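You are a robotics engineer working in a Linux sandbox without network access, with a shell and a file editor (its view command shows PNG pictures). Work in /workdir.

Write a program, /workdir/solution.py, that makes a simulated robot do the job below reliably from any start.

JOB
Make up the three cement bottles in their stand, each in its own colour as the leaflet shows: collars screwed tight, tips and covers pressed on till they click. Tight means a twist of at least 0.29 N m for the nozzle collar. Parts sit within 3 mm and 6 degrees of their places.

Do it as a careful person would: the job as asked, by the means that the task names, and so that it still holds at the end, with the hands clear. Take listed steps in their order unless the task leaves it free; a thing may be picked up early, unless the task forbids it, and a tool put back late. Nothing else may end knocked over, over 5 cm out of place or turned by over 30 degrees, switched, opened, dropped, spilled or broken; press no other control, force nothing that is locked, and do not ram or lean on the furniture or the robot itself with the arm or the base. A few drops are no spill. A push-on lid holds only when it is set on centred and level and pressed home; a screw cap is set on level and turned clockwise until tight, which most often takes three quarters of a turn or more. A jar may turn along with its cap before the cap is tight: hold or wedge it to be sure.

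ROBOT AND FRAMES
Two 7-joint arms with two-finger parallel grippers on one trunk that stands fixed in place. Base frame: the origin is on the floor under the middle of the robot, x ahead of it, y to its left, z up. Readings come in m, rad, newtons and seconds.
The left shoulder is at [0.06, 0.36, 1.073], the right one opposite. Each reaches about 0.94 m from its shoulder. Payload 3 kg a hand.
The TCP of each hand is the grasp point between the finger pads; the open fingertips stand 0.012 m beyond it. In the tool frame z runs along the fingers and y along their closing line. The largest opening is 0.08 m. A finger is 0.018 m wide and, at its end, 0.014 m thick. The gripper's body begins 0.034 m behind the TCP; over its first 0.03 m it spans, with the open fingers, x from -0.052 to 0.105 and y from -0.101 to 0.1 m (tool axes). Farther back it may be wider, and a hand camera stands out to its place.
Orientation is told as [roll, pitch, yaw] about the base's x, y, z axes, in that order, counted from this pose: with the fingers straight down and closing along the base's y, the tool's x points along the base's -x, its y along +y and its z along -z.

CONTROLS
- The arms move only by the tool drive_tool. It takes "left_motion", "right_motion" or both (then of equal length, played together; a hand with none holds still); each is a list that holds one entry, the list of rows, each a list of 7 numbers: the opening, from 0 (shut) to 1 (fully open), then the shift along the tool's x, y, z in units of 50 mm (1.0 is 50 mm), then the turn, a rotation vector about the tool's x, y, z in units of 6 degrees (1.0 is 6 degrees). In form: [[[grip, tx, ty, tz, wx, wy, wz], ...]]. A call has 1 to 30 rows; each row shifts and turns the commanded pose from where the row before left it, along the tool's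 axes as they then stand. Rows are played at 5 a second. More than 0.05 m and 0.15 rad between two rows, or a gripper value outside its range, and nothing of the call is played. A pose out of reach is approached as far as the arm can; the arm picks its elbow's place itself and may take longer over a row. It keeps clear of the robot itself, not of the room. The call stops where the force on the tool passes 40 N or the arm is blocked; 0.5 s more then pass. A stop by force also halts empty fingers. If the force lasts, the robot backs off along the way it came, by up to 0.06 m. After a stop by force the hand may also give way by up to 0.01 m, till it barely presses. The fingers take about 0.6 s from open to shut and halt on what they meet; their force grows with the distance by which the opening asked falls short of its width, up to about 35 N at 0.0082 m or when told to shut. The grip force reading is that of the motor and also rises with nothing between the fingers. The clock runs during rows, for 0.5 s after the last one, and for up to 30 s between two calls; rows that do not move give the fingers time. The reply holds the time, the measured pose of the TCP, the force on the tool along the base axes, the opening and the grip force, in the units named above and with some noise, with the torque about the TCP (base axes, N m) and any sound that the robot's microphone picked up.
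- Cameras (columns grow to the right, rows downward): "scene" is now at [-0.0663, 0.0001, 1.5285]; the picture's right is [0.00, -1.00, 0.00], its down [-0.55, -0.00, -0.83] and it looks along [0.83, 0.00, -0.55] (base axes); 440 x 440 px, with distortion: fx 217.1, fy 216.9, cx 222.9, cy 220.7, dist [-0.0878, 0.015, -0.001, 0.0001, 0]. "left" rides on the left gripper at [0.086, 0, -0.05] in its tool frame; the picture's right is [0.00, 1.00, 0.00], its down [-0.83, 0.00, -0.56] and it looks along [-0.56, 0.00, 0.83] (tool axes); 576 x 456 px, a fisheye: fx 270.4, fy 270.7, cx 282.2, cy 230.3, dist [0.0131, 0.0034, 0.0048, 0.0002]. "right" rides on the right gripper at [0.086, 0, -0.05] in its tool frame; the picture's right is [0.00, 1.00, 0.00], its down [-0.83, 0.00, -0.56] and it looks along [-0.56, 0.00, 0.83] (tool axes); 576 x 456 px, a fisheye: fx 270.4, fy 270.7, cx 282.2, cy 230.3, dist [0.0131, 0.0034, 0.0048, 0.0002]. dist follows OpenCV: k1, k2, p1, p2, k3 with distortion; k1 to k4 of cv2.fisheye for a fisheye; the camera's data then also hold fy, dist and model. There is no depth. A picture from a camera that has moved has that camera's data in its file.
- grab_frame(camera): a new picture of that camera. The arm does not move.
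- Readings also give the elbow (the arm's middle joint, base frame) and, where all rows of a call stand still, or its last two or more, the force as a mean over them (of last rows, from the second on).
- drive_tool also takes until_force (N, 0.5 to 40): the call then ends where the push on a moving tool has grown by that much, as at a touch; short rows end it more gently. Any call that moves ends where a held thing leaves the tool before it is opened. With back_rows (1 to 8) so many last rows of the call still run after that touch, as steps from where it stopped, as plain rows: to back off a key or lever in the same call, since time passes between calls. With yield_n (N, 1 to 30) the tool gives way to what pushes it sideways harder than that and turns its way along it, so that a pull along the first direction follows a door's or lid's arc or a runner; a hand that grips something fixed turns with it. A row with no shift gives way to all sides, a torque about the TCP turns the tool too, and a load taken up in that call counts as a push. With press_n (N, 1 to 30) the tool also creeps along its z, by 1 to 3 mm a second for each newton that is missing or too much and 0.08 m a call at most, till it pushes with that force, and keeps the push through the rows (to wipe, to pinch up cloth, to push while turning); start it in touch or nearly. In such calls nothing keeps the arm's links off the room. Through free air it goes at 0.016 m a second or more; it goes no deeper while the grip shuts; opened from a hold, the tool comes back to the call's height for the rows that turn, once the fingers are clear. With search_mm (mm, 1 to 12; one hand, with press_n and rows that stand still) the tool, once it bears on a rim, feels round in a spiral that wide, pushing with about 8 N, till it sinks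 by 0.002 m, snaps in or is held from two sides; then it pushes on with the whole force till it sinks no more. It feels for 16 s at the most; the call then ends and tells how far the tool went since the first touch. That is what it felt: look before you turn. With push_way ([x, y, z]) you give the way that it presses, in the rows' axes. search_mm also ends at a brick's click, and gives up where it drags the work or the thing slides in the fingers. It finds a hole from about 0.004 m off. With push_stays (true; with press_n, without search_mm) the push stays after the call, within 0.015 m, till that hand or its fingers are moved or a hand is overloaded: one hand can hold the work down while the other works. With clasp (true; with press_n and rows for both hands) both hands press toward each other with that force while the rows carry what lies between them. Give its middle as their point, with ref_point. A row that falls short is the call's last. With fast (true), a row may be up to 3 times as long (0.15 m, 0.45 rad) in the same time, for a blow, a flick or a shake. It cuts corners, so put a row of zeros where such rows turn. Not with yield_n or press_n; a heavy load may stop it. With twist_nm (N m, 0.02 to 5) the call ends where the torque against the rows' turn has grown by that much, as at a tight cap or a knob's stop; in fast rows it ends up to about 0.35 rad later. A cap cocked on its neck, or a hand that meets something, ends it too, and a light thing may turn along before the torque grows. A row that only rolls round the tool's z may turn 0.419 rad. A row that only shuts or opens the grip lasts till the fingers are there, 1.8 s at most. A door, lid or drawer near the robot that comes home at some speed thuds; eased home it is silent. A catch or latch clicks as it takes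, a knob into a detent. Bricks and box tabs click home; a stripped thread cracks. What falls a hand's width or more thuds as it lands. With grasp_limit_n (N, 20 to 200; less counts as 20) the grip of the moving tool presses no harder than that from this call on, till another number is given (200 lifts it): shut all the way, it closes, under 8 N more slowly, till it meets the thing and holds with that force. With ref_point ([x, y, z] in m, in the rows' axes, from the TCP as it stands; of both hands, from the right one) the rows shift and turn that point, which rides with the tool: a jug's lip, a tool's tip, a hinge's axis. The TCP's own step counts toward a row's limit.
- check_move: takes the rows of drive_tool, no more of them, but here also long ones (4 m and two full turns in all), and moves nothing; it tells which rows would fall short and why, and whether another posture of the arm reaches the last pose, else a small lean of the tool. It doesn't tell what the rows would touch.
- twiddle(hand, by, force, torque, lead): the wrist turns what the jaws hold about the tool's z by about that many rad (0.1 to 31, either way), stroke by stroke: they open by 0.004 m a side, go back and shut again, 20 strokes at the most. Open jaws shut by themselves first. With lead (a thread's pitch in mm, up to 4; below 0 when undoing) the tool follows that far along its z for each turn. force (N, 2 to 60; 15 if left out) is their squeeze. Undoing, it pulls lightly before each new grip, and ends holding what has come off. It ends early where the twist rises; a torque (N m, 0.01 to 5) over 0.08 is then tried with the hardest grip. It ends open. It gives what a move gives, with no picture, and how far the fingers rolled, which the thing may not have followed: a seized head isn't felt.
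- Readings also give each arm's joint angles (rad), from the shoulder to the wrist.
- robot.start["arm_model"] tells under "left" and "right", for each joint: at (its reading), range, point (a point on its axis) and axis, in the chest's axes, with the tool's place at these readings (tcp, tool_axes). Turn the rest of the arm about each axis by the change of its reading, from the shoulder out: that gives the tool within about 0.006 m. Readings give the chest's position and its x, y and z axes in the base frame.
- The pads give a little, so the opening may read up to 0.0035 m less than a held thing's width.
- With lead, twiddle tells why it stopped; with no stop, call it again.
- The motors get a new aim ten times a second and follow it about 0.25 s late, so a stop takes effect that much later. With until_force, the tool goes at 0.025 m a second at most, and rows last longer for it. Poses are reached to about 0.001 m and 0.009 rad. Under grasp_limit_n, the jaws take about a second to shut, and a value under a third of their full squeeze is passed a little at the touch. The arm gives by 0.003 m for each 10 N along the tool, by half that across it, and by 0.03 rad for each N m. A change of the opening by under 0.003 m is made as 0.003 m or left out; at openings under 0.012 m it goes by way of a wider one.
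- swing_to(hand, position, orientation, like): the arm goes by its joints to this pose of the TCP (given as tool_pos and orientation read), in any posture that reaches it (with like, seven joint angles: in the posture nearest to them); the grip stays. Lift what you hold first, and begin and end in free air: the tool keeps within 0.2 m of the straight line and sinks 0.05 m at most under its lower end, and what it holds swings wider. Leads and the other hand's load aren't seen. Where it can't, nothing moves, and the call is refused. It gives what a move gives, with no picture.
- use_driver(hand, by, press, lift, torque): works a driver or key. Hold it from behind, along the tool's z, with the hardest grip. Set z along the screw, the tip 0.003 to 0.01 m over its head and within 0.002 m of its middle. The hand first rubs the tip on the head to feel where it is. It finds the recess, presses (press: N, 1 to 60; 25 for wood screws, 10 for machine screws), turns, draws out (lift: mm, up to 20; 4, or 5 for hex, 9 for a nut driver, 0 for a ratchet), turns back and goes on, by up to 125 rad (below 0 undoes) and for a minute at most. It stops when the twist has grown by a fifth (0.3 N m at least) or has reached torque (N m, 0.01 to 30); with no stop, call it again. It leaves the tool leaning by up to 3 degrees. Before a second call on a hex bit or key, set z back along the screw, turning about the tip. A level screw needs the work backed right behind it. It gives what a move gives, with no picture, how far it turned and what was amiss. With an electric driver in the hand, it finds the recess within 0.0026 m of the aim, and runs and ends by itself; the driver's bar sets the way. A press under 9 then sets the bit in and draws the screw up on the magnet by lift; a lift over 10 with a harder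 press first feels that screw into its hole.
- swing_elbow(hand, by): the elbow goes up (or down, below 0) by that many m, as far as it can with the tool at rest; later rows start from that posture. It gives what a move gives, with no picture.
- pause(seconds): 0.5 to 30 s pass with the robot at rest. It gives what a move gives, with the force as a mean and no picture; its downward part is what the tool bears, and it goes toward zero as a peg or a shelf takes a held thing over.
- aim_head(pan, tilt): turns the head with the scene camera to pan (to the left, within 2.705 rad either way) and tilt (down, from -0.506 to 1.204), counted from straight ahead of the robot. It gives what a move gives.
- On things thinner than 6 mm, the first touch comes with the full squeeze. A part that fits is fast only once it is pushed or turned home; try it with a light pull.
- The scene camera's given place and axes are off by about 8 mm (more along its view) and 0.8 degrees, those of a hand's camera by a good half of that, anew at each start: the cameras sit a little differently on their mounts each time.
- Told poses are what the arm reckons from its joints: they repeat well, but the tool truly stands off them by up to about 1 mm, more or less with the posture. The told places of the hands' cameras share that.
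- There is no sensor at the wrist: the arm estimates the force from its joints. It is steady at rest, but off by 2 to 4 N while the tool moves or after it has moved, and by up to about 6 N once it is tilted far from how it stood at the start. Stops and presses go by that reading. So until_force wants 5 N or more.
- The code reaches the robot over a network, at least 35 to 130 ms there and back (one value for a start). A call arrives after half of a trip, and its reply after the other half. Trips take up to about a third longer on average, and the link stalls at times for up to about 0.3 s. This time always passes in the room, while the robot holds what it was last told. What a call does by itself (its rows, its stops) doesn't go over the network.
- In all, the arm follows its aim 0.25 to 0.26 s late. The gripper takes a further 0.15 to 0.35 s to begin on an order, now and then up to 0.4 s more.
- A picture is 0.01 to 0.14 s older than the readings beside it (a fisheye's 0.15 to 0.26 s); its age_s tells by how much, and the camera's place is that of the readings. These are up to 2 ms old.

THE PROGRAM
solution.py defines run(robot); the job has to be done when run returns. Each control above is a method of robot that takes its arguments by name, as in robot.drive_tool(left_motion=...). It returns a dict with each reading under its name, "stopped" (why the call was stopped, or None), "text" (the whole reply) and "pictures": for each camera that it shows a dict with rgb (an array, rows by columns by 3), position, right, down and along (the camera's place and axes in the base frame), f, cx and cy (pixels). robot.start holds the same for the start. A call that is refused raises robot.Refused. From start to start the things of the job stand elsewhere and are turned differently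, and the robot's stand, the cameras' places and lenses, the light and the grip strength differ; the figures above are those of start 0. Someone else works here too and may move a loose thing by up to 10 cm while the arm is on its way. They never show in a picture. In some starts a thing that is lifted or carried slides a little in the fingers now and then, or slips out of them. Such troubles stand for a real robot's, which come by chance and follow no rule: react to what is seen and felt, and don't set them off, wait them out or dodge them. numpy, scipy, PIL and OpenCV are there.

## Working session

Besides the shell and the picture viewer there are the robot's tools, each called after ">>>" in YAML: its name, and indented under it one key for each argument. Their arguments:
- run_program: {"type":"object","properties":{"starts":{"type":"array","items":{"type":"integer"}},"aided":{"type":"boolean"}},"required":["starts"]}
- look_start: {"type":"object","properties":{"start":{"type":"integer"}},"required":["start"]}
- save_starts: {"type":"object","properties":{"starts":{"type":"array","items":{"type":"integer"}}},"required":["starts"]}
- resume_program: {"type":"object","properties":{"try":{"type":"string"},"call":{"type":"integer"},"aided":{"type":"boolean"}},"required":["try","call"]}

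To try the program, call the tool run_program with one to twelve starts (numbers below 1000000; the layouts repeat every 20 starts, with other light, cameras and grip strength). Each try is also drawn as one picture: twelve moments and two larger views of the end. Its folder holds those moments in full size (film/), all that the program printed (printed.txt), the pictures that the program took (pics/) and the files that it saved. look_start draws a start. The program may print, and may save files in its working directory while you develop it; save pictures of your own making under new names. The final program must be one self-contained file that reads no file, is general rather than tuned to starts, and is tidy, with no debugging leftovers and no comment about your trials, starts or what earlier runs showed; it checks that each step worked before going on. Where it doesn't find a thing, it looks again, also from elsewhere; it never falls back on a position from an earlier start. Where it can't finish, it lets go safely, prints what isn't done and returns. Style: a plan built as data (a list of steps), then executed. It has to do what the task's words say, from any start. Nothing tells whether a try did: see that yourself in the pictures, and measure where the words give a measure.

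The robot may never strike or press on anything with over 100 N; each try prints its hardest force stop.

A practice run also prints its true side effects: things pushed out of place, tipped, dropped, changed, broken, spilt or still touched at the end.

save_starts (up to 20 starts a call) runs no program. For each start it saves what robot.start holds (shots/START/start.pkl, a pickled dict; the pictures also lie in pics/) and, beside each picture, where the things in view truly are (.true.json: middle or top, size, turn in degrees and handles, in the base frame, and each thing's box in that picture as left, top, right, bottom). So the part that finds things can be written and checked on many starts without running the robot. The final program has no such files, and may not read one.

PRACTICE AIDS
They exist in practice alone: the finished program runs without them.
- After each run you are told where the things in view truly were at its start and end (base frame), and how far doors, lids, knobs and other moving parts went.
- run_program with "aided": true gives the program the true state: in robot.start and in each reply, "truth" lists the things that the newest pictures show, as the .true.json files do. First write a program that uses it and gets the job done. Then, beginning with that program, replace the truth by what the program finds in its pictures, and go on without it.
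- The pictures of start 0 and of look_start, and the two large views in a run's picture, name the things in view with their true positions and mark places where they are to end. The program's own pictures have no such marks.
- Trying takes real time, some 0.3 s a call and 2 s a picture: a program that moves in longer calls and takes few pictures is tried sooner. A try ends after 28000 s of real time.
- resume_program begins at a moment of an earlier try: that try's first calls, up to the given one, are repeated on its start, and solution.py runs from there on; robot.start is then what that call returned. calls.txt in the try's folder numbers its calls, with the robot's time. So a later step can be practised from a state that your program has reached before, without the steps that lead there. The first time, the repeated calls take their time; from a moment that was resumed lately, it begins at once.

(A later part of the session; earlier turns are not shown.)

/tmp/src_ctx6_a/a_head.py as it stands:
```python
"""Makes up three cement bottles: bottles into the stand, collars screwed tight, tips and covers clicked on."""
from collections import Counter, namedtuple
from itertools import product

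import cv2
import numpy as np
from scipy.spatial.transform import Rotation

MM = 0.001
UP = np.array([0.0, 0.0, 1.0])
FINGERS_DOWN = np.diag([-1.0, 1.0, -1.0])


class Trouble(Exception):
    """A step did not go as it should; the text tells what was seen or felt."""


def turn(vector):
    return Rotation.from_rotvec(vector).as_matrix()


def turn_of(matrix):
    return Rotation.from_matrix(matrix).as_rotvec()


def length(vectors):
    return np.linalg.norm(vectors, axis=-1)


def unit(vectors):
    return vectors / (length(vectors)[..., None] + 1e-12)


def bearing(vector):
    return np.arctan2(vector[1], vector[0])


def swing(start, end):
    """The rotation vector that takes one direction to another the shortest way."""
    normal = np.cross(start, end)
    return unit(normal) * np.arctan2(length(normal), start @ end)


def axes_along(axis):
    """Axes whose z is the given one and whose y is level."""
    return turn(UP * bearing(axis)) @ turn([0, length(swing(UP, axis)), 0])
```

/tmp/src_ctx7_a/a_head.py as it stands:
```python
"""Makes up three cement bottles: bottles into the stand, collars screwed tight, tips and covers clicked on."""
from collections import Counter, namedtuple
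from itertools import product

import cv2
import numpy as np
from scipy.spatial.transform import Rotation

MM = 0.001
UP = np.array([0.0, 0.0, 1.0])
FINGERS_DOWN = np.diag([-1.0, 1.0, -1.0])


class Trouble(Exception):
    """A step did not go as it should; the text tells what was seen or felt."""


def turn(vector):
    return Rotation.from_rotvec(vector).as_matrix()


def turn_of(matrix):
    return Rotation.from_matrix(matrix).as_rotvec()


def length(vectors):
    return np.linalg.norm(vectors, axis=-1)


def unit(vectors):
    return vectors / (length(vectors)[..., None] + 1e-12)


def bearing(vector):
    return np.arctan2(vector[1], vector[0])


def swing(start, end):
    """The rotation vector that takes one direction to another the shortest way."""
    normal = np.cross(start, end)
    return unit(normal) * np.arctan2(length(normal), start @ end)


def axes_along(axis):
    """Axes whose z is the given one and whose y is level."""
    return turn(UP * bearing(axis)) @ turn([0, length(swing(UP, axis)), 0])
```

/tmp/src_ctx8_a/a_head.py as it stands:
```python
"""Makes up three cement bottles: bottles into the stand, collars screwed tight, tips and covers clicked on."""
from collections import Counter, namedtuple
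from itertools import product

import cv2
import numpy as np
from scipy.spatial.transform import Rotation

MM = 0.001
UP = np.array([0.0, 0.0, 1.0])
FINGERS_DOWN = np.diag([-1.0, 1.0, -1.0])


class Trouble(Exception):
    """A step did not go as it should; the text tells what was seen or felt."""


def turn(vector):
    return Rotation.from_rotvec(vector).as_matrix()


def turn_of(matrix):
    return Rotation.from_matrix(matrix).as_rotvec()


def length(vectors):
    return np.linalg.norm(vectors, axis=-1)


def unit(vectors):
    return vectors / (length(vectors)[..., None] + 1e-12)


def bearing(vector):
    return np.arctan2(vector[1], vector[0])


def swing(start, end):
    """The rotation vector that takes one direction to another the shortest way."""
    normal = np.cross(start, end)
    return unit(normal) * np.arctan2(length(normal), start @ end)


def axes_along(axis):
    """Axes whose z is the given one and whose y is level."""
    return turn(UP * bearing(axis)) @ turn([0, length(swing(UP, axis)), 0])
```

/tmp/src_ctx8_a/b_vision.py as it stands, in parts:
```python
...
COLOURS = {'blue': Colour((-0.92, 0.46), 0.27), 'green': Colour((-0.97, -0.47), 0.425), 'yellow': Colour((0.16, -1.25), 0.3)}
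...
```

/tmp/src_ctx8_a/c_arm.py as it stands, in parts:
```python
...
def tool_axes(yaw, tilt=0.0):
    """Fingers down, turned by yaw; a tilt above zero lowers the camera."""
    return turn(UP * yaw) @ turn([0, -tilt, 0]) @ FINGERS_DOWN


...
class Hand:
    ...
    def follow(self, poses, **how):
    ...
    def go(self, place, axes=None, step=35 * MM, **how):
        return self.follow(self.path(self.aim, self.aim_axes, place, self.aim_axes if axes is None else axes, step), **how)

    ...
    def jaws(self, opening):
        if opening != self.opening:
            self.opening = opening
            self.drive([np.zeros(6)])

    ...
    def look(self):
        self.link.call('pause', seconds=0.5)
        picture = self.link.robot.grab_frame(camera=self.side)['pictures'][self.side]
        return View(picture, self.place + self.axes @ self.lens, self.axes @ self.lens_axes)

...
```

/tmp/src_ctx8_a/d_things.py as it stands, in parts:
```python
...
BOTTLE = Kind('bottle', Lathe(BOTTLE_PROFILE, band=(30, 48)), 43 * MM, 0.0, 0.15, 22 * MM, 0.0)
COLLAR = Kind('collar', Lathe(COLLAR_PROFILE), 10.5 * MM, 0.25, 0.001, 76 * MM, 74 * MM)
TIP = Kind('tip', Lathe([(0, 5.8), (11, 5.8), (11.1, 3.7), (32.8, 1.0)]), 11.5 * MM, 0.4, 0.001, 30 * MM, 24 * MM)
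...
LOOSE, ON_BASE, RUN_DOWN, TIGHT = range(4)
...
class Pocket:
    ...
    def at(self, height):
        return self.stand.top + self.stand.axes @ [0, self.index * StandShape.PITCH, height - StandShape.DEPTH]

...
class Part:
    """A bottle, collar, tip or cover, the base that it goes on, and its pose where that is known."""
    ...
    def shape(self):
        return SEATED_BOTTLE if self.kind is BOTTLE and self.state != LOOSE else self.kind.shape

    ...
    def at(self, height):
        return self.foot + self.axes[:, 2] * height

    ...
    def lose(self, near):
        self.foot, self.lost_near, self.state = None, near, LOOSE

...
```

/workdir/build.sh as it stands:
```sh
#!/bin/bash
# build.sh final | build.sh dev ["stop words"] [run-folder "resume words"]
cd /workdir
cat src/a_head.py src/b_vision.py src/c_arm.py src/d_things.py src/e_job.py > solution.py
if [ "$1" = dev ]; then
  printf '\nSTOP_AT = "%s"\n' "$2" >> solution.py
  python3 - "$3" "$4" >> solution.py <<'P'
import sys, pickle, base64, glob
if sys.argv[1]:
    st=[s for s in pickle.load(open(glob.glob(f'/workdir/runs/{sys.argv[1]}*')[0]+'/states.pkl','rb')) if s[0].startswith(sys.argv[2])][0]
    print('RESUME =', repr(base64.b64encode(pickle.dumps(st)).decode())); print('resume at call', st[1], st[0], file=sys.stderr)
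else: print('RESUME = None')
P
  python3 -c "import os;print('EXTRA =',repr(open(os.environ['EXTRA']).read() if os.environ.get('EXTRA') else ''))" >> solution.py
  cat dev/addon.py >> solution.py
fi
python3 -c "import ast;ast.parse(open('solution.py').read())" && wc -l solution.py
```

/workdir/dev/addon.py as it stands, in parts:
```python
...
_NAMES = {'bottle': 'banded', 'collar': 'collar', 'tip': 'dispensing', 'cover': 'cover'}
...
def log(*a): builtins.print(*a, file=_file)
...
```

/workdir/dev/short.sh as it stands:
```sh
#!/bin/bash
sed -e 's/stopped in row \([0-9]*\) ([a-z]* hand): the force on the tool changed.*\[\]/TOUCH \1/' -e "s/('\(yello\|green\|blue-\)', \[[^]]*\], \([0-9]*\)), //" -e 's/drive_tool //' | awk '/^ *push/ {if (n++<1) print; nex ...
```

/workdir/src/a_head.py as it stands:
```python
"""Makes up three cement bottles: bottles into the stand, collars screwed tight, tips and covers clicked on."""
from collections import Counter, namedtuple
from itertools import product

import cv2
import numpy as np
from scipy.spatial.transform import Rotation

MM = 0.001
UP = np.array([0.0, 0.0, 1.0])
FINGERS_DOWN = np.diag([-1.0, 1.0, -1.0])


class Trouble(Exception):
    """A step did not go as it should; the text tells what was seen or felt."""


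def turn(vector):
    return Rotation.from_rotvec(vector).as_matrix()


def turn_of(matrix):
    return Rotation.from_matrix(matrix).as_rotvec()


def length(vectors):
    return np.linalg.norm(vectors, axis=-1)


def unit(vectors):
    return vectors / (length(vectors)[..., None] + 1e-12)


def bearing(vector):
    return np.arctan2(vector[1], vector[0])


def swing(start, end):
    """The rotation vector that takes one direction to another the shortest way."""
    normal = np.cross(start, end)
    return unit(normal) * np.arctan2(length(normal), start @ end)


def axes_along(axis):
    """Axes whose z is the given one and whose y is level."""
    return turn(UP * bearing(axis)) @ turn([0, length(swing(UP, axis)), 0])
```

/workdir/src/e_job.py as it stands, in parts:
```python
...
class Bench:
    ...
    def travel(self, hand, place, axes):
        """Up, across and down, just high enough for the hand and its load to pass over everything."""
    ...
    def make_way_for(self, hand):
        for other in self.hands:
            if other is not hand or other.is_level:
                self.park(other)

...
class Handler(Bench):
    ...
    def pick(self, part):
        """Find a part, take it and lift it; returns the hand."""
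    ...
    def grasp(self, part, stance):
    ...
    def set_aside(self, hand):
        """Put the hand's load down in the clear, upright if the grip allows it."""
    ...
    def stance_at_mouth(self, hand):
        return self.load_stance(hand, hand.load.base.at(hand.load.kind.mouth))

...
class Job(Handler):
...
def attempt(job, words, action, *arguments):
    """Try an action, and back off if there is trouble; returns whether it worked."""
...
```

```bash
cd /workdir && cat > dev/x_cling2.py <<'P'
import random
rnd = random.Random(int(abs(robot.start['left_tool_pos'][0]) * 1e6))
def _true(job, part, near):
    r = [t for t in job.link.reply.get('truth') or [] if _NAMES[part.kind.name] in t['name']]
    t = min(r, key=lambda t: length(np.array(t['centre']) - near)); return np.array(t['centre']), t['tilt'], t['yaw']
def cling(job, part, where, count):
    hand = job.left if part.kind is BOTTLE or part.state != LOOSE else job.right
    job.make_way_for(hand)
    bottle = part.kind is BOTTLE
    dia = 2 * part.shape.radius; wide = round(dia + (0.024 if bottle else 0.014), 3)
    tilt = 0.0 if part.kind in (BOTTLE, COLLAR) else 0.4
    mid_yaw = -0.4 if hand is job.left else (0.0 if part.kind is TIP else 1.57)
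    h = 13.5 * MM if part.kind is COLLAR else part.kind.grip + 4 * MM
    hand.jaws(wide); job.travel(hand, part.at(h) + 40 * MM * UP, tool_axes(mid_yaw, tilt)); hand.look()
    c0 = _true(job, part, part.middle)[0]; place0 = part.at(h); again = 0
    if tilt: place0 = part.at(part.kind.grip) - tool_axes(mid_yaw, tilt) @ hand.PAD
    for n in range(count):
        c, t, yaw = _true(job, part, c0)
        if t > 20 or c[2] - c0[2] > 0.008: log('GIVE UP', c, t); break
        if not again: dyaw, dt, dp = rnd.uniform(-0.4, 0.4) * (1 if not tilt else 0.3), rnd.uniform(-0.015, 0.015), np.array([rnd.uniform(-1, 1) for _ in range(3)]) * 0.6 * MM
        axes = tool_axes(mid_yaw + dyaw, tilt + dt); place = place0 + dp + (c - c0) * [1, 1, 0] * (where == 'board')
        hand.go(place, axes, 10 * MM)
        hand.jaws(0.0)
        k = _true(job, part, c0)[0]
        hand.follow([(hand.aim + 2 * MM * UP, hand.aim_axes), (hand.aim + 2 * MM * UP, hand.aim_axes), (hand.aim, hand.aim_axes)])
        hand.jaws(round(dia + 0.008, 3)); a = _true(job, part, c0)
        clung = (length(a[0] - k) > 0.0025 or a[1] >= 3)
        if clung and bottle:
            hand.go(hand.aim - 4 * MM * UP, step=2 * MM); a2 = _true(job, part, c0)
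            hand.jaws(wide); b = _true(job, part, c0)
            hand.go(hand.aim + 19 * MM * UP, step=5 * MM); d = _true(job, part, c0)
            log(f"CYCLE {part.kind.name} {where} CLING", *[f"{np.round((x[0] - k) / MM).astype(int).tolist()}/{x[1]}" for x in (a, a2, b, d)])
        else:
            log(f"CYCLE {part.kind.name} {where} {'CLING' if clung else 'free'} {np.round((a[0] - k) / MM).astype(int).tolist()}/{a[1]}")
            hand.jaws(wide)
        again = (again + 1) % 4 if clung else 0
    hand.go(hand.aim + 60 * MM * UP, step=10 * MM)
    if where == 'board': part.lose(part.foot)
def drop(job, part):
    hand = next((h for h in job.hands if h.load is part), None) or job.pick(part)
    spot = job.stand.top + [-0.09 + rnd.uniform(-0.01, 0.01), rnd.uniform(-0.14, 0.0), 0.06]
    yaw = rnd.uniform(0.6, 2.4) if hand is job.right else rnd.uniform(-2.4, -0.8)
    job.travel(hand, spot, tool_axes(yaw, -0.8)); hand.go(spot - 0.06 * UP)
    hand.load = None; hand.jaws(0.04); hand.go(spot)
    log(f"DROP {part}"); part.lose(hand.place)
def recover(job, part):
    for _ in range(5):
        hand = next((h for h in job.hands if h.load is part), None) or job.pick(part)
        if job.stance_at_mouth(hand): log('RECOVERED'); return
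        job.set_aside(hand)
    raise Trouble('not upright')
def _run0(robot):
    job = Job(robot)
    attempt(job, 'find', Job.find_things)
    P = job.parts
    attempt(job, 'cling', cling, P['bottle', 'blue'], 'board', 30)
    if attempt(job, 'seat', Job.seat_bottle, 'green'):
        attempt(job, 'cling', cling, P['bottle', 'green'], 'pocket', 30)
        if attempt(job, 'collar', Job.set_collar, 'green'): attempt(job, 'cling', cling, P['collar', 'green'], 'neck', 15)
    for kind, count in (('tip', 4),):
        part = job.parts[kind, rnd.choice(list(COLOURS))]
        fake = Part(part.base.kind, part.colour, None); fake.foot = job.stand.top + [0, 0.075, 0.044]; part.base = fake
        for n in range(count):
            attempt(job, 'drop', drop, part)
            if not any(attempt(job, 'recover', recover, part) for _ in range(3)): break
        attempt(job, 'clear', Job.clear_hands)
P
EXTRA=dev/x_cling2.py ./build.sh dev ""
```

```text
1533 solution.py
```

>>> run_program:
  starts: [20,21,22,23,24,25]
  aided: true

```text
start 20: the program ran to its end; ended at 1345 s after 1101 calls; force stops 1, the hardest at 44 N; side effects: none; picture: runs/044_start20/film.png
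truly, at the start (base frame, m): blue-banded bottle middle [0.72, 0.385, 0.766], turned -90.0 degrees; green-banded bottle middle [0.81, 0.33, 0.766], turned -90.0 degrees; yellow-banded bottle middle [0.81, 0.435, 0.766], turned -90.0 degrees; nozzle collar middle [0.83, -0.305, 0.743], turned -90.0 degrees; dispensing tip middle [0.75, -0.235, 0.752], turned -90.0 degrees; tip cover middle [0.68, -0.285, 0.75], turned -90.0 degrees; nozzle collar middle [0.83, -0.185, 0.743], turned -90.0 degrees; dispensing tip middle [0.75, -0.285, 0.752], turned -90.0 degrees; tip cover middle [0.68, -0.235, 0.75], turned -90.0 degrees; nozzle collar middle [0.83, -0.245, 0.743], turned -90.0 degrees; dispensing tip middle [0.75, -0.185, 0.752], turned -90.0 degrees; tip cover middle [0.68, -0.185, 0.75], turned -90.0 degrees; bottle stand middle [0.755, 0.055, 0.742], turned -90.0 degrees; cement bottle board middle [0.75, 0.055, 0.73], turned -90.0 degrees
truly, at the end (base frame, m): blue-banded bottle middle [0.714, 0.377, 0.766], turned -90.0 degrees; green-banded bottle middle [0.755, 0.054, 0.772], turned -85.0 degrees; yellow-banded bottle middle [0.81, 0.435, 0.766], turned -90.0 degrees; nozzle collar middle [0.83, -0.305, 0.743], turned -90.0 degrees; dispensing tip middle [0.75, -0.235, 0.752], turned -90.0 degrees; tip cover middle [0.68, -0.285, 0.75], turned -90.0 degrees; nozzle collar middle [0.755, 0.054, 0.823], turned -8.0 degrees; dispensing tip middle [0.631, 0.053, 0.744], turned -165.0 degrees; tip cover middle [0.68, -0.235, 0.75], turned -90.0 degrees; nozzle collar middle [0.83, -0.245, 0.743], turned -90.0 degrees; dispensing tip middle [0.75, -0.185, 0.752], turned -90.0 degrees; tip cover middle [0.68, -0.185, 0.75], turned -90.0 degrees
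recover: the green tip is not between the fingers
drop: the right hand was stopped: stopped in row 2 (right hand): the force on the tool passed its limit at 44 N (the readings are from after the stop); the commanded pose is now the measured one

start 21: the program ran to its end; ended at 1197 s after 961 calls; force stops 0; side effects: none; picture: runs/044_start21/film.png
truly, at the start (base frame, m): blue-banded bottle middle [0.72, 0.385, 0.766], turned -90.0 degrees; green-banded bottle middle [0.81, 0.33, 0.766], turned -90.0 degrees; yellow-banded bottle middle [0.81, 0.435, 0.766], turned -90.0 degrees; nozzle collar middle [0.83, -0.305, 0.743], turned -90.0 degrees; dispensing tip middle [0.75, -0.235, 0.752], turned -90.0 degrees; tip cover middle [0.68, -0.285, 0.75], turned -90.0 degrees; nozzle collar middle [0.83, -0.185, 0.743], turned -90.0 degrees; dispensing tip middle [0.75, -0.285, 0.752], turned -90.0 degrees; tip cover middle [0.68, -0.235, 0.75], turned -90.0 degrees; nozzle collar middle [0.83, -0.245, 0.743], turned -90.0 degrees; dispensing tip middle [0.75, -0.185, 0.752], turned -90.0 degrees; tip cover middle [0.68, -0.185, 0.75], turned -90.0 degrees; bottle stand middle [0.755, 0.055, 0.742], turned -90.0 degrees; cement bottle board middle [0.75, 0.055, 0.73], turned -90.0 degrees
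truly, at the end (base frame, m): blue-banded bottle middle [0.712, 0.367, 0.766], turned -89.0 degrees; green-banded bottle middle [0.755, 0.055, 0.772], turned -99.0 degrees; yellow-banded bottle middle [0.81, 0.435, 0.766], turned -90.0 degrees; nozzle collar middle [0.83, -0.305, 0.743], turned -90.0 degrees; dispensing tip middle [0.75, -0.235, 0.752], turned -90.0 degrees; tip cover middle [0.68, -0.285, 0.75], turned -90.0 degrees; nozzle collar middle [0.755, 0.055, 0.823], turned -34.0 degrees; dispensing tip middle [0.75, -0.285, 0.752], turned -90.0 degrees; tip cover middle [0.68, -0.235, 0.75], turned -90.0 degrees; nozzle collar middle [0.83, -0.245, 0.743], turned -90.0 degrees; dispensing tip middle [0.634, 0.054, 0.744], turned -135.0 degrees; tip cover middle [0.68, -0.185, 0.75], turned -90.0 degrees
drop: drive_tool was refused: row 1 steps farther than a row can; nothing moved
drop: the right hand fell 19 mm short of its aim

start 22: the program ran to its end; ended at 948 s after 768 calls; force stops 0; side effects: none; picture: runs/044_start22/film.png
truly, at the start (base frame, m): blue-banded bottle middle [0.72, 0.385, 0.766], turned -90.0 degrees; green-banded bottle middle [0.81, 0.33, 0.766], turned -90.0 degrees; yellow-banded bottle middle [0.81, 0.435, 0.766], turned -90.0 degrees; nozzle collar middle [0.83, -0.305, 0.743], turned -90.0 degrees; dispensing tip middle [0.75, -0.235, 0.752], turned -90.0 degrees; tip cover middle [0.68, -0.285, 0.75], turned -90.0 degrees; nozzle collar middle [0.83, -0.185, 0.743], turned -90.0 degrees; dispensing tip middle [0.75, -0.285, 0.752], turned -90.0 degrees; tip cover middle [0.68, -0.235, 0.75], turned -90.0 degrees; nozzle collar middle [0.83, -0.245, 0.743], turned -90.0 degrees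; dispensing tip middle [0.75, -0.185, 0.752], turned -90.0 degrees; tip cover middle [0.68, -0.185, 0.75], turned -90.0 degrees; bottle stand middle [0.755, 0.055, 0.742], turned -90.0 degrees; cement bottle board middle [0.75, 0.055, 0.73], turned -90.0 degrees
truly, at the end (base frame, m): blue-banded bottle middle [0.718, 0.384, 0.766], turned -89.0 degrees; green-banded bottle middle [0.755, 0.055, 0.772], turned -90.0 degrees; yellow-banded bottle middle [0.81, 0.435, 0.766], turned -90.0 degrees; nozzle collar middle [0.83, -0.305, 0.743], turned -90.0 degrees; dispensing tip middle [0.636, 0.053, 0.744], turned 105.0 degrees; tip cover middle [0.68, -0.285, 0.75], turned -90.0 degrees; nozzle collar middle [0.755, 0.055, 0.823], turned -29.0 degrees; dispensing tip middle [0.75, -0.285, 0.752], turned -90.0 degrees; tip cover middle [0.68, -0.235, 0.75], turned -90.0 degrees; nozzle collar middle [0.83, -0.245, 0.743], turned -90.0 degrees; dispensing tip middle [0.75, -0.185, 0.752], turned -90.0 degrees; tip cover middle [0.68, -0.185, 0.75], turned -90.0 degrees
drop: the right hand fell 30 mm short of its aim
drop: drive_tool was refused: row 1 steps farther than a row can; nothing moved
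drop: drive_tool was refused: row 1 steps farther than a row can; nothing moved
recover: drive_tool was refused: row 1 steps farther than a row can; nothing moved

start 23: the program ran to its end; ended at 1245 s after 1002 calls; force stops 0; side effects: none; picture: runs/044_start23/film.png
truly, at the start (base frame, m): blue-banded bottle middle [0.72, 0.385, 0.766], turned -90.0 degrees; green-banded bottle middle [0.81, 0.33, 0.766], turned -90.0 degrees; yellow-banded bottle middle [0.81, 0.435, 0.766], turned -90.0 degrees; nozzle collar middle [0.83, -0.305, 0.743], turned -90.0 degrees; dispensing tip middle [0.75, -0.235, 0.752], turned -90.0 degrees; tip cover middle [0.68, -0.285, 0.75], turned -90.0 degrees; nozzle collar middle [0.83, -0.185, 0.743], turned -90.0 degrees; dispensing tip middle [0.75, -0.285, 0.752], turned -90.0 degrees; tip cover middle [0.68, -0.235, 0.75], turned -90.0 degrees; nozzle collar middle [0.83, -0.245, 0.743], turned -90.0 degrees; dispensing tip middle [0.75, -0.185, 0.752], turned -90.0 degrees; tip cover middle [0.68, -0.185, 0.75], turned -90.0 degrees; bottle stand middle [0.755, 0.055, 0.742], turned -90.0 degrees; cement bottle board middle [0.75, 0.055, 0.73], turned -90.0 degrees
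truly, at the end (base frame, m): blue-banded bottle middle [0.712, 0.31, 0.766], turned -110.0 degrees; green-banded bottle middle [0.755, 0.056, 0.772], turned -76.0 degrees; yellow-banded bottle middle [0.81, 0.435, 0.766], turned -90.0 degrees; nozzle collar middle [0.83, -0.305, 0.743], turned -90.0 degrees; dispensing tip middle [0.75, -0.235, 0.752], turned -90.0 degrees; tip cover middle [0.68, -0.285, 0.75], turned -90.0 degrees; nozzle collar middle [0.755, 0.056, 0.823], turned -33.0 degrees; dispensing tip middle [0.75, -0.285, 0.752], turned -90.0 degrees; tip cover middle [0.68, -0.235, 0.75], turned -90.0 degrees; nozzle collar middle [0.83, -0.245, 0.743], turned -90.0 degrees; dispensing tip middle [0.634, 0.054, 0.744], turned -136.0 degrees; tip cover middle [0.68, -0.185, 0.75], turned -90.0 degrees
drop: the right hand fell 61 mm short of its aim

start 24: the program ran to its end; ended at 1975 s after 1574 calls; force stops 0; side effects: none; picture: runs/044_start24/film.png
truly, at the start (base frame, m): blue-banded bottle middle [0.72, 0.385, 0.766], turned -90.0 degrees; green-banded bottle middle [0.81, 0.33, 0.766], turned -90.0 degrees; yellow-banded bottle middle [0.81, 0.435, 0.766], turned -90.0 degrees; nozzle collar middle [0.83, -0.305, 0.743], turned -90.0 degrees; dispensing tip middle [0.75, -0.235, 0.752], turned -90.0 degrees; tip cover middle [0.68, -0.285, 0.75], turned -90.0 degrees; nozzle collar middle [0.83, -0.185, 0.743], turned -90.0 degrees; dispensing tip middle [0.75, -0.285, 0.752], turned -90.0 degrees; tip cover middle [0.68, -0.235, 0.75], turned -90.0 degrees; nozzle collar middle [0.83, -0.245, 0.743], turned -90.0 degrees; dispensing tip middle [0.75, -0.185, 0.752], turned -90.0 degrees; tip cover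 middle [0.68, -0.185, 0.75], turned -90.0 degrees; bottle stand middle [0.755, 0.055, 0.742], turned -90.0 degrees; cement bottle board middle [0.75, 0.055, 0.73], turned -90.0 degrees
truly, at the end (base frame, m): blue-banded bottle middle [0.707, 0.357, 0.766], turned -94.0 degrees; green-banded bottle middle [0.755, 0.054, 0.772], turned -89.0 degrees; yellow-banded bottle middle [0.81, 0.435, 0.766], turned -90.0 degrees; nozzle collar middle [0.83, -0.305, 0.743], turned -90.0 degrees; dispensing tip middle [0.75, -0.235, 0.752], turned -90.0 degrees; tip cover middle [0.68, -0.285, 0.75], turned -90.0 degrees; nozzle collar middle [0.755, 0.054, 0.823], turned -15.0 degrees; dispensing tip middle [0.635, 0.054, 0.744], turned -135.0 degrees; tip cover middle [0.68, -0.235, 0.75], turned -90.0 degrees; nozzle collar middle [0.83, -0.245, 0.743], turned -90.0 degrees; dispensing tip middle [0.75, -0.185, 0.752], turned -90.0 degrees; tip cover middle [0.68, -0.185, 0.75], turned -90.0 degrees

start 25: the program ran to its end; ended at 1132 s after 915 calls; force stops 1, the hardest at 40 N; side effects: none; picture: runs/044_start25/film.png
truly, at the start (base frame, m): blue-banded bottle middle [0.72, 0.385, 0.766], turned -90.0 degrees; green-banded bottle middle [0.81, 0.33, 0.766], turned -90.0 degrees; yellow-banded bottle middle [0.81, 0.435, 0.766], turned -90.0 degrees; nozzle collar middle [0.83, -0.305, 0.743], turned -90.0 degrees; dispensing tip middle [0.75, -0.235, 0.752], turned -90.0 degrees; tip cover middle [0.68, -0.285, 0.75], turned -90.0 degrees; nozzle collar middle [0.83, -0.185, 0.743], turned -90.0 degrees; dispensing tip middle [0.75, -0.285, 0.752], turned -90.0 degrees; tip cover middle [0.68, -0.235, 0.75], turned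 -90.0 degrees; nozzle collar middle [0.83, -0.245, 0.743], turned -90.0 degrees; dispensing tip middle [0.75, -0.185, 0.752], turned -90.0 degrees; tip cover middle [0.68, -0.185, 0.75], turned -90.0 degrees; bottle stand middle [0.755, 0.055, 0.742], turned -90.0 degrees; cement bottle board middle [0.75, 0.055, 0.73], turned -90.0 degrees
truly, at the end (base frame, m): blue-banded bottle middle [0.717, 0.377, 0.766], turned -89.0 degrees; green-banded bottle middle [0.755, 0.055, 0.772], turned -96.0 degrees; yellow-banded bottle middle [0.81, 0.435, 0.766], turned -90.0 degrees; nozzle collar middle [0.83, -0.305, 0.743], turned -90.0 degrees; dispensing tip middle [0.75, -0.235, 0.752], turned -90.0 degrees; tip cover middle [0.68, -0.285, 0.75], turned -90.0 degrees; nozzle collar middle [0.755, 0.055, 0.823], turned -15.0 degrees; dispensing tip middle [0.637, 0.055, 0.744], turned 89.0 degrees; tip cover middle [0.68, -0.235, 0.75], turned -90.0 degrees; nozzle collar middle [0.83, -0.245, 0.743], turned -90.0 degrees; dispensing tip middle [0.75, -0.185, 0.752], turned -90.0 degrees; tip cover middle [0.68, -0.185, 0.75], turned -90.0 degrees
drop: the right hand fell 49 mm short of its aim
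recover: the right hand was stopped: stopped in row 1 (right hand): the force on the tool passed its limit at 40 N (the readings are from after the stop); the commanded pose is now the measured one
drop: the right hand fell 14 mm short of its aim
```

```bash
cd /workdir; grep -h CYCLE runs/044*/log.txt | awk '{print $2,$3,$4}' | sort | uniq -c; grep -h "CYCLE.*CLING\|GIVE" runs/044*/log.txt | sort | cut -c1-140; for d in runs/044*; do echo $d $(grep -c DROP $d/log.txt) rec $(grep -c RECOVERED $d/log.txt) examine $(grep -c examine $d/log.txt) standup $(grep -c "grasp.*lean 2[48] cam -0.4" $d/log.txt) lost $(grep -c "not between" $d/log.txt); done; grep -h "release.*tip.*lean 53" runs/044*/log.txt | sed 's/.*err/err/'
```

```text
    180 bottle board free
     10 bottle pocket CLING
    170 bottle pocket free
      1 collar neck CLING
     89 collar neck free
CYCLE bottle pocket CLING [-1, -2, 3]/8 [0, 2, 0]/0 [0, 2, 0]/0 [0, 2, 0]/0
CYCLE bottle pocket CLING [-2, -1, 3]/7 [-1, -1, 2]/6 [-2, -1, 2]/6 [1, 1, 0]/0
CYCLE bottle pocket CLING [1, 2, 2]/6 [-1, 0, 0]/0 [-1, 0, 0]/0 [-1, 0, 0]/0
CYCLE bottle pocket CLING [1, 2, 3]/7 [1, 2, 2]/7 [1, 2, 2]/6 [1, 2, 2]/6
CYCLE bottle pocket CLING [1, 3, 2]/5 [-1, 1, 0]/0 [-1, 1, 0]/0 [-1, 1, 0]/0
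CYCLE bottle pocket CLING [1, 3, 2]/5 [1, 3, 1]/5 [0, 0, 0]/0 [0, 0, 0]/0
CYCLE bottle pocket CLING [2, 2, 3]/5 [-1, 0, 0]/0 [-1, 0, 0]/0 [-1, 0, 0]/0
CYCLE bottle pocket CLING [2, 2, 3]/6 [0, 0, 0]/0 [0, 0, 0]/0 [0, 0, 0]/0
CYCLE bottle pocket CLING [2, 2, 3]/6 [2, 2, 2]/6 [2, 2, 2]/6 [0, 0, 0]/0
CYCLE bottle pocket CLING [2, 3, 2]/5 [0, 1, 0]/0 [0, 1, 0]/0 [0, 1, 0]/0
CYCLE collar neck CLING [3, 2, 0]/0
runs/044_start20 3 rec 4 examine 6 standup 3 lost 1
runs/044_start21 2 rec 4 examine 4 standup 2 lost 0
runs/044_start22 1 rec 4 examine 2 standup 1 lost 0
runs/044_start23 3 rec 4 examine 4 standup 3 lost 0
runs/044_start24 4 rec 4 examine 14 standup 12 lost 0
runs/044_start25 2 rec 4 examine 3 standup 2 lost 0
err [ 0.8 -2.2 -0.5] tilt 8.9/13 yaw 142.0
err [2.5 5.4 0.8] tilt 8.9/10 yaw -145.0
err [ 1.2 -1.5  0.5] tilt 8.7/5 yaw -167.0
err [-1.1  0.8 -0.1] tilt 8.8/9 yaw -135.0
err [ 1.3 -1.4 -0.3] tilt 8.8/14 yaw -78.0
err [-0.2 -0.3 -1. ] tilt 8.5/13 yaw -137.0
err [ 1.3 -1.6 -1.3] tilt 13.1/13 yaw 104.0
err [ 1.3 -0.5 -0.1] tilt 12.9/13 yaw 105.0
err [ 0.4  0.4 -0.3] tilt 13.1/13 yaw -105.0
err [ 0.2 -0.3 -0.2] tilt 8.5/9 yaw 105.0
```

```bash
cd /workdir && grep -B7 "not between" runs/044_start20/log.txt | bash dev/short.sh; for s in 21 22 25; do echo "#### $s"; grep -B3 -A1 "refused\|short of\|passed its limit at" runs/044_start$s/log.txt | bash dev/short.sh | head -24; done
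```

```text
== #707 t=852 real 1024 cpu 33: drop
DROP green tip
== #718 t=866 real 1044 cpu 33: recover
   #730 search cpu 0.4
      found green tip [683.3 -18.3 733.8] iou 0.77 err [-2.5 -2.2 -0.2] tilt 90.0/90 yaw -173.0
   #737 examine green tip True [681.8  -1.  735. ] dir 98 err [-1.2 -1.   1. ] tilt 90.0/90 yaw -173.0
   grasp green tip right cost 0.77 yaw 15 lean 0 cam 0.00 bend 0.74 open 40 askew 0.99 cpu 1.9
recover: the green tip is not between the fingers
#### 21
   grasp yellow tip right cost 0.16 yaw -30 lean 23 cam -0.39 bend 0.44 open 32 askew 0.00 cpu 1.2
RECOVERED
== #754 t=932 real 1109 cpu 38: drop
drop: was refused: row 1 steps farther than a row can; nothing moved
== #761 t=940 real 1123 cpu 38: back off
== #762 t=942 real 1126 cpu 38: recover
RECOVERED
== #762 t=942 real 1126 cpu 38: drop
drop: the right hand fell 19 mm short of its aim
== #763 t=944 real 1128 cpu 38: back off
#### 22
   grasp blue tip right cost 0.22 yaw 90 lean 23 cam -0.39 bend 0.58 open 32 askew 0.00 cpu 0.5
   #553 blue tip ok [ 750.2 -234.3  735.9] moved 3.4 m 0.94 sh 0.91 err [0.2 0.4 0.3] tilt 1.0/0 yaw -90.0
   grasp blue tip right cost 0.19 yaw 90 lean 23 cam -0.39 bend 0.58 open 32 askew 0.00 cpu 0.5
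drop: the right hand fell 30 mm short of its aim
== #572 t=699 real 855 cpu 25: back off
== #573 t=700 real 857 cpu 25: recover
RECOVERED
== #573 t=700 real 857 cpu 25: drop
drop: was refused: row 1 steps farther than a row can; nothing moved
== #575 t=702 real 859 cpu 25: back off
== #576 t=703 real 861 cpu 25: recover
RECOVERED
== #576 t=703 real 861 cpu 25: drop
drop: was refused: row 1 steps farther than a row can; nothing moved
== #583 t=712 real 872 cpu 25: back off
--
== #584 t=713 real 874 cpu 25: drop
DROP blue tip
== #591 t=723 real 885 cpu 25: recover
recover: was refused: row 1 steps farther than a row can; nothing moved
== #602 t=734 real 899 cpu 25: back off
#### 25
   grasp green tip right cost 0.22 yaw 90 lean 23 cam -0.39 bend 0.60 open 32 askew 0.00 cpu 0.5
   #568 green tip ok [ 750.  -283.6  734.6] moved 3.6 m 0.91 sh 0.87 err [-0.1  1.3 -1. ] tilt 0.5/0 yaw -90.0
   grasp green tip right cost 0.19 yaw 90 lean 23 cam -0.39 bend 0.60 open 32 askew 0.00 cpu 0.4
drop: the right hand fell 49 mm short of its aim
== #588 t=725 real 873 cpu 25: back off
--
   grasp green tip right cost 0.16 yaw -30 lean 23 cam -0.39 bend 0.44 open 32 askew 0.00 cpu 1.1
   #686 green tip ok [634.8  53.8 727.4] moved 2.0 m 0.97 sh 0.99 err [-0.2 -0.1 -0.2] tilt 0.2/0 yaw 105.0
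   grasp green tip right cost 0.16 yaw -30 lean 23 cam -0.39 bend 0.44 open 32 askew 0.00 cpu 1.2
   #701 stopped in row 1 (right hand): the force on the tool passed its limit at 40 N (the reading ['stops so far: 1, the hardest at 40 N']
recover: the right hand was stopped: stopped in row 1 (right hand): the force on the tool passed its limit at 40 N (the readings are from after the stop); the commanded pose is now the measu
== #701 t=861 real 1035 cpu 32: back off
--
   grasp green tip right cost 0.16 yaw -30 lean 23 cam -0.39 bend 0.45 open 32 askew 0.00 cpu 1.0
RECOVERED
== #891 t=1097 real 1293 cpu 43: drop
drop: the right hand fell 14 mm short of its aim
== #898 t=1106 real 1309 cpu 43: back off
```

```bash
cd /workdir && awk '/DROP/{p=1} p{print}' runs/044_start24/log.txt | bash dev/short.sh | grep -v "search cpu\|back off\|TOUCH" | cut -c1-170 | head -50
```

```text
DROP green tip
== #576 t=716 real 848 cpu 24: recover
      found green tip [666.3 -58.9 733.2] iou 0.75 err [-0.9 -1.7 -0.8] tilt 90.0/90 yaw -159.0
   #597 examine green tip True [659.7 -43.3 733.9] dir 111 err [ 0.7 -0.3 -0.1] tilt 90.0/90 yaw -159.0
   grasp green tip left cost 4.25 yaw -69 lean 24 cam -0.40 bend 0.22 open 32 askew 0.00 cpu 0.1
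   #627 release green tip at [641.   50.5 746.3] yaw -30 lean 0 w 10.7 bend 0.59 q [0.6, 0.8, -0.2, 1.7, 0.2, 0.6, -0.2] err [-0.6  1.3 -0.5] tilt 66.1/67 yaw -62.0
      found green tip [645.6  48.3 732.8] iou 0.75 err [-0.8 -1.1 -1.2] tilt 90.0/90 yaw -117.0
   #657 examine green tip True [630.9  54.2 735.1] dir 157 err [-0.1 -0.8  1.1] tilt 90.0/90 yaw -117.0
   grasp green tip right cost 3.49 yaw -23 lean 24 cam -0.40 bend 0.37 open 32 askew 0.00 cpu 0.1
   #680 release green tip at [639.3  58.1 747.7] yaw 30 lean 0 w 10.5 bend 0.74 q [0.5, 1.0, 0.2, 1.4, -0.2, 0.7, 0.2] err [ 1.3 -0.3  1.5] tilt 66.6/67 yaw -6.0
      found green tip [642.5  59.1 733.7] iou 0.72 err [-1.9  1.5 -0.3] tilt 90.0/90 yaw -61.0
   #708 examine green tip True [628.7  53.7 734.8] dir -146 err [-0.3  1.7  0.8] tilt 90.0/90 yaw -61.0
   grasp green tip left cost 3.61 yaw 34 lean 24 cam -0.40 bend 0.27 open 32 askew 0.00 cpu 0.2
   #733 release green tip at [639.9  50.8 747.3] yaw -30 lean 0 w 10.5 bend 0.58 q [0.5, 0.8, 0.0, 1.7, -0.1, 0.6, 0.0] err [1.1 0.1 0.1] tilt 67.1/68 yaw -63.0
      found green tip [642.6  45.9 733.3] iou 0.72 err [ 0.   0.4 -0.7] tilt 90.0/90 yaw -122.0
   #760 examine green tip True [631.8  57.  732.7] dir 146 err [ 1.8  1.  -1.3] tilt 90.0/90 yaw -122.0
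   grasp green tip right cost 3.48 yaw -34 lean 24 cam -0.40 bend 0.48 open 32 askew 0.00 cpu 0.1
   #793 release green tip at [630.4  60.9 743.4] yaw 120 lean 53 w 10.7 bend 0.68 q [0.9, 1.2, -0.1, 1.0, -0.8, 1.4, -0.8] err [ 1.3 -1.6 -1.3] tilt 13.1/13 yaw 104.0
      found green tip [630.6  55.8 727.8] iou 0.87 err [-2.4 -0.2  0.2] tilt 0.0/0 yaw 105.0
   grasp green tip right cost 0.16 yaw -30 lean 23 cam -0.39 bend 0.44 open 32 askew 0.00 cpu 1.1
   #827 green tip ok [633.1  55.8 728.2] moved 2.5 m 0.97 sh 1.00 err [ 0.1 -0.2  0.6] tilt 0.2/0 yaw 105.0
   grasp green tip right cost 0.16 yaw -30 lean 23 cam -0.39 bend 0.45 open 32 askew 0.00 cpu 1.2
RECOVERED
== #839 t=1050 real 1222 cpu 40: drop
DROP green tip
== #849 t=1062 real 1239 cpu 40: recover
      found green tip [668.3  25.1 733.9] iou 0.77 err [-1.9 -1.7 -0.1] tilt 90.0/93 yaw -159.0
   #880 examine green tip True [662.1  40.4 734.6] dir 113 err [ 0.1 -0.6  0.6] tilt 90.0/93 yaw -159.0
   grasp green tip right cost 0.75 yaw 30 lean 0 cam 0.00 bend 0.76 open 40 askew 0.99 cpu 1.2
   #895 release green tip at [634.1  53.4 741.2] yaw 60 lean 0 w 32.1 bend 0.71 q [0.7, 1.0, -0.1, 1.5, 0.1, 0.7, -0.5] err [0.5 0.1 0.9] tilt 89.7/91 yaw -124.0
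      found green tip [650.2  46.9 732.1] iou 0.78 err [ 0.6  0.4 -1.9] tilt 90.0/90 yaw -127.0
   #929 examine green tip True [637.8  57.3 733.7] dir 144 err [ 0.8  0.3 -0.3] tilt 90.0/90 yaw -127.0
   grasp green tip right cost 3.48 yaw -36 lean 24 cam -0.40 bend 0.51 open 32 askew 0.00 cpu 0.1
   #959 release green tip at [639.6  57.2 747.5] yaw 30 lean 0 w 10.5 bend 0.74 q [0.6, 1.0, 0.1, 1.4, -0.1, 0.7, 0.1] err [ 0.6 -0.2 -0.1] tilt 66.4/66 yaw -5.0
      found green tip [642.1  61.5 732.4] iou 0.72 err [ 0.6 -0.  -1.6] tilt 90.0/90 yaw -59.0
   #985 examine green tip True [628.9  51.5 733.5] dir -149 err [-0.1  0.5 -0.5] tilt 90.0/90 yaw -59.0
   grasp green tip left cost 3.63 yaw 31 lean 24 cam -0.40 bend 0.24 open 32 askew 0.00 cpu 0.2
   #1013 release green tip at [640.7  50.5 746.8] yaw -30 lean 1 w 10.5 bend 0.58 q [0.5, 0.8, 0.0, 1.7, -0.0, 0.6, 0.0] err [-0.5  1.  -0.3] tilt 67.0/67 yaw -65.0
      found green tip [645.2  48.8 732.6] iou 0.74 err [-1.2 -0.6 -1.4] tilt 90.0/90 yaw -117.0
   #1042 examine green tip True [631.9  55.5 733.3] dir 154 err [ 0.9  0.5 -0.7] tilt 90.0/90 yaw -117.0
   grasp green tip right cost 3.47 yaw -26 lean 24 cam -0.40 bend 0.40 open 32 askew 0.00 cpu 0.2
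   #1069 release green tip at [631.1  60.6 744.1] yaw 120 lean 53 w 10.5 bend 0.68 q [0.9, 1.2, -0.1, 1.0, -0.8, 1.3, -0.9] err [ 1.3 -0.5 -0.1] tilt 12.9/13 yaw 105.0
      found green tip [633.   55.2 726. ] iou 0.84 err [-1.   0.2 -1.6] tilt 0.0/0 yaw 103.0
   grasp green tip right cost 0.16 yaw -30 lean 23 cam -0.39 bend 0.44 open 32 askew 0.00 cpu 1.7
   #1107 green tip ok [634.8  54.8 727.8] moved 2.6 m 0.97 sh 0.99 err [ 0.8 -0.1  0.2] tilt 0.5/0 yaw 103.0
   grasp green tip right cost 0.16 yaw -30 lean 23 cam -0.39 bend 0.45 open 32 askew 0.00 cpu 1.7
RECOVERED
== #1123 t=1410 real 1646 cpu 59: drop
DROP green tip
== #1135 t=1426 real 1674 cpu 59: recover
```

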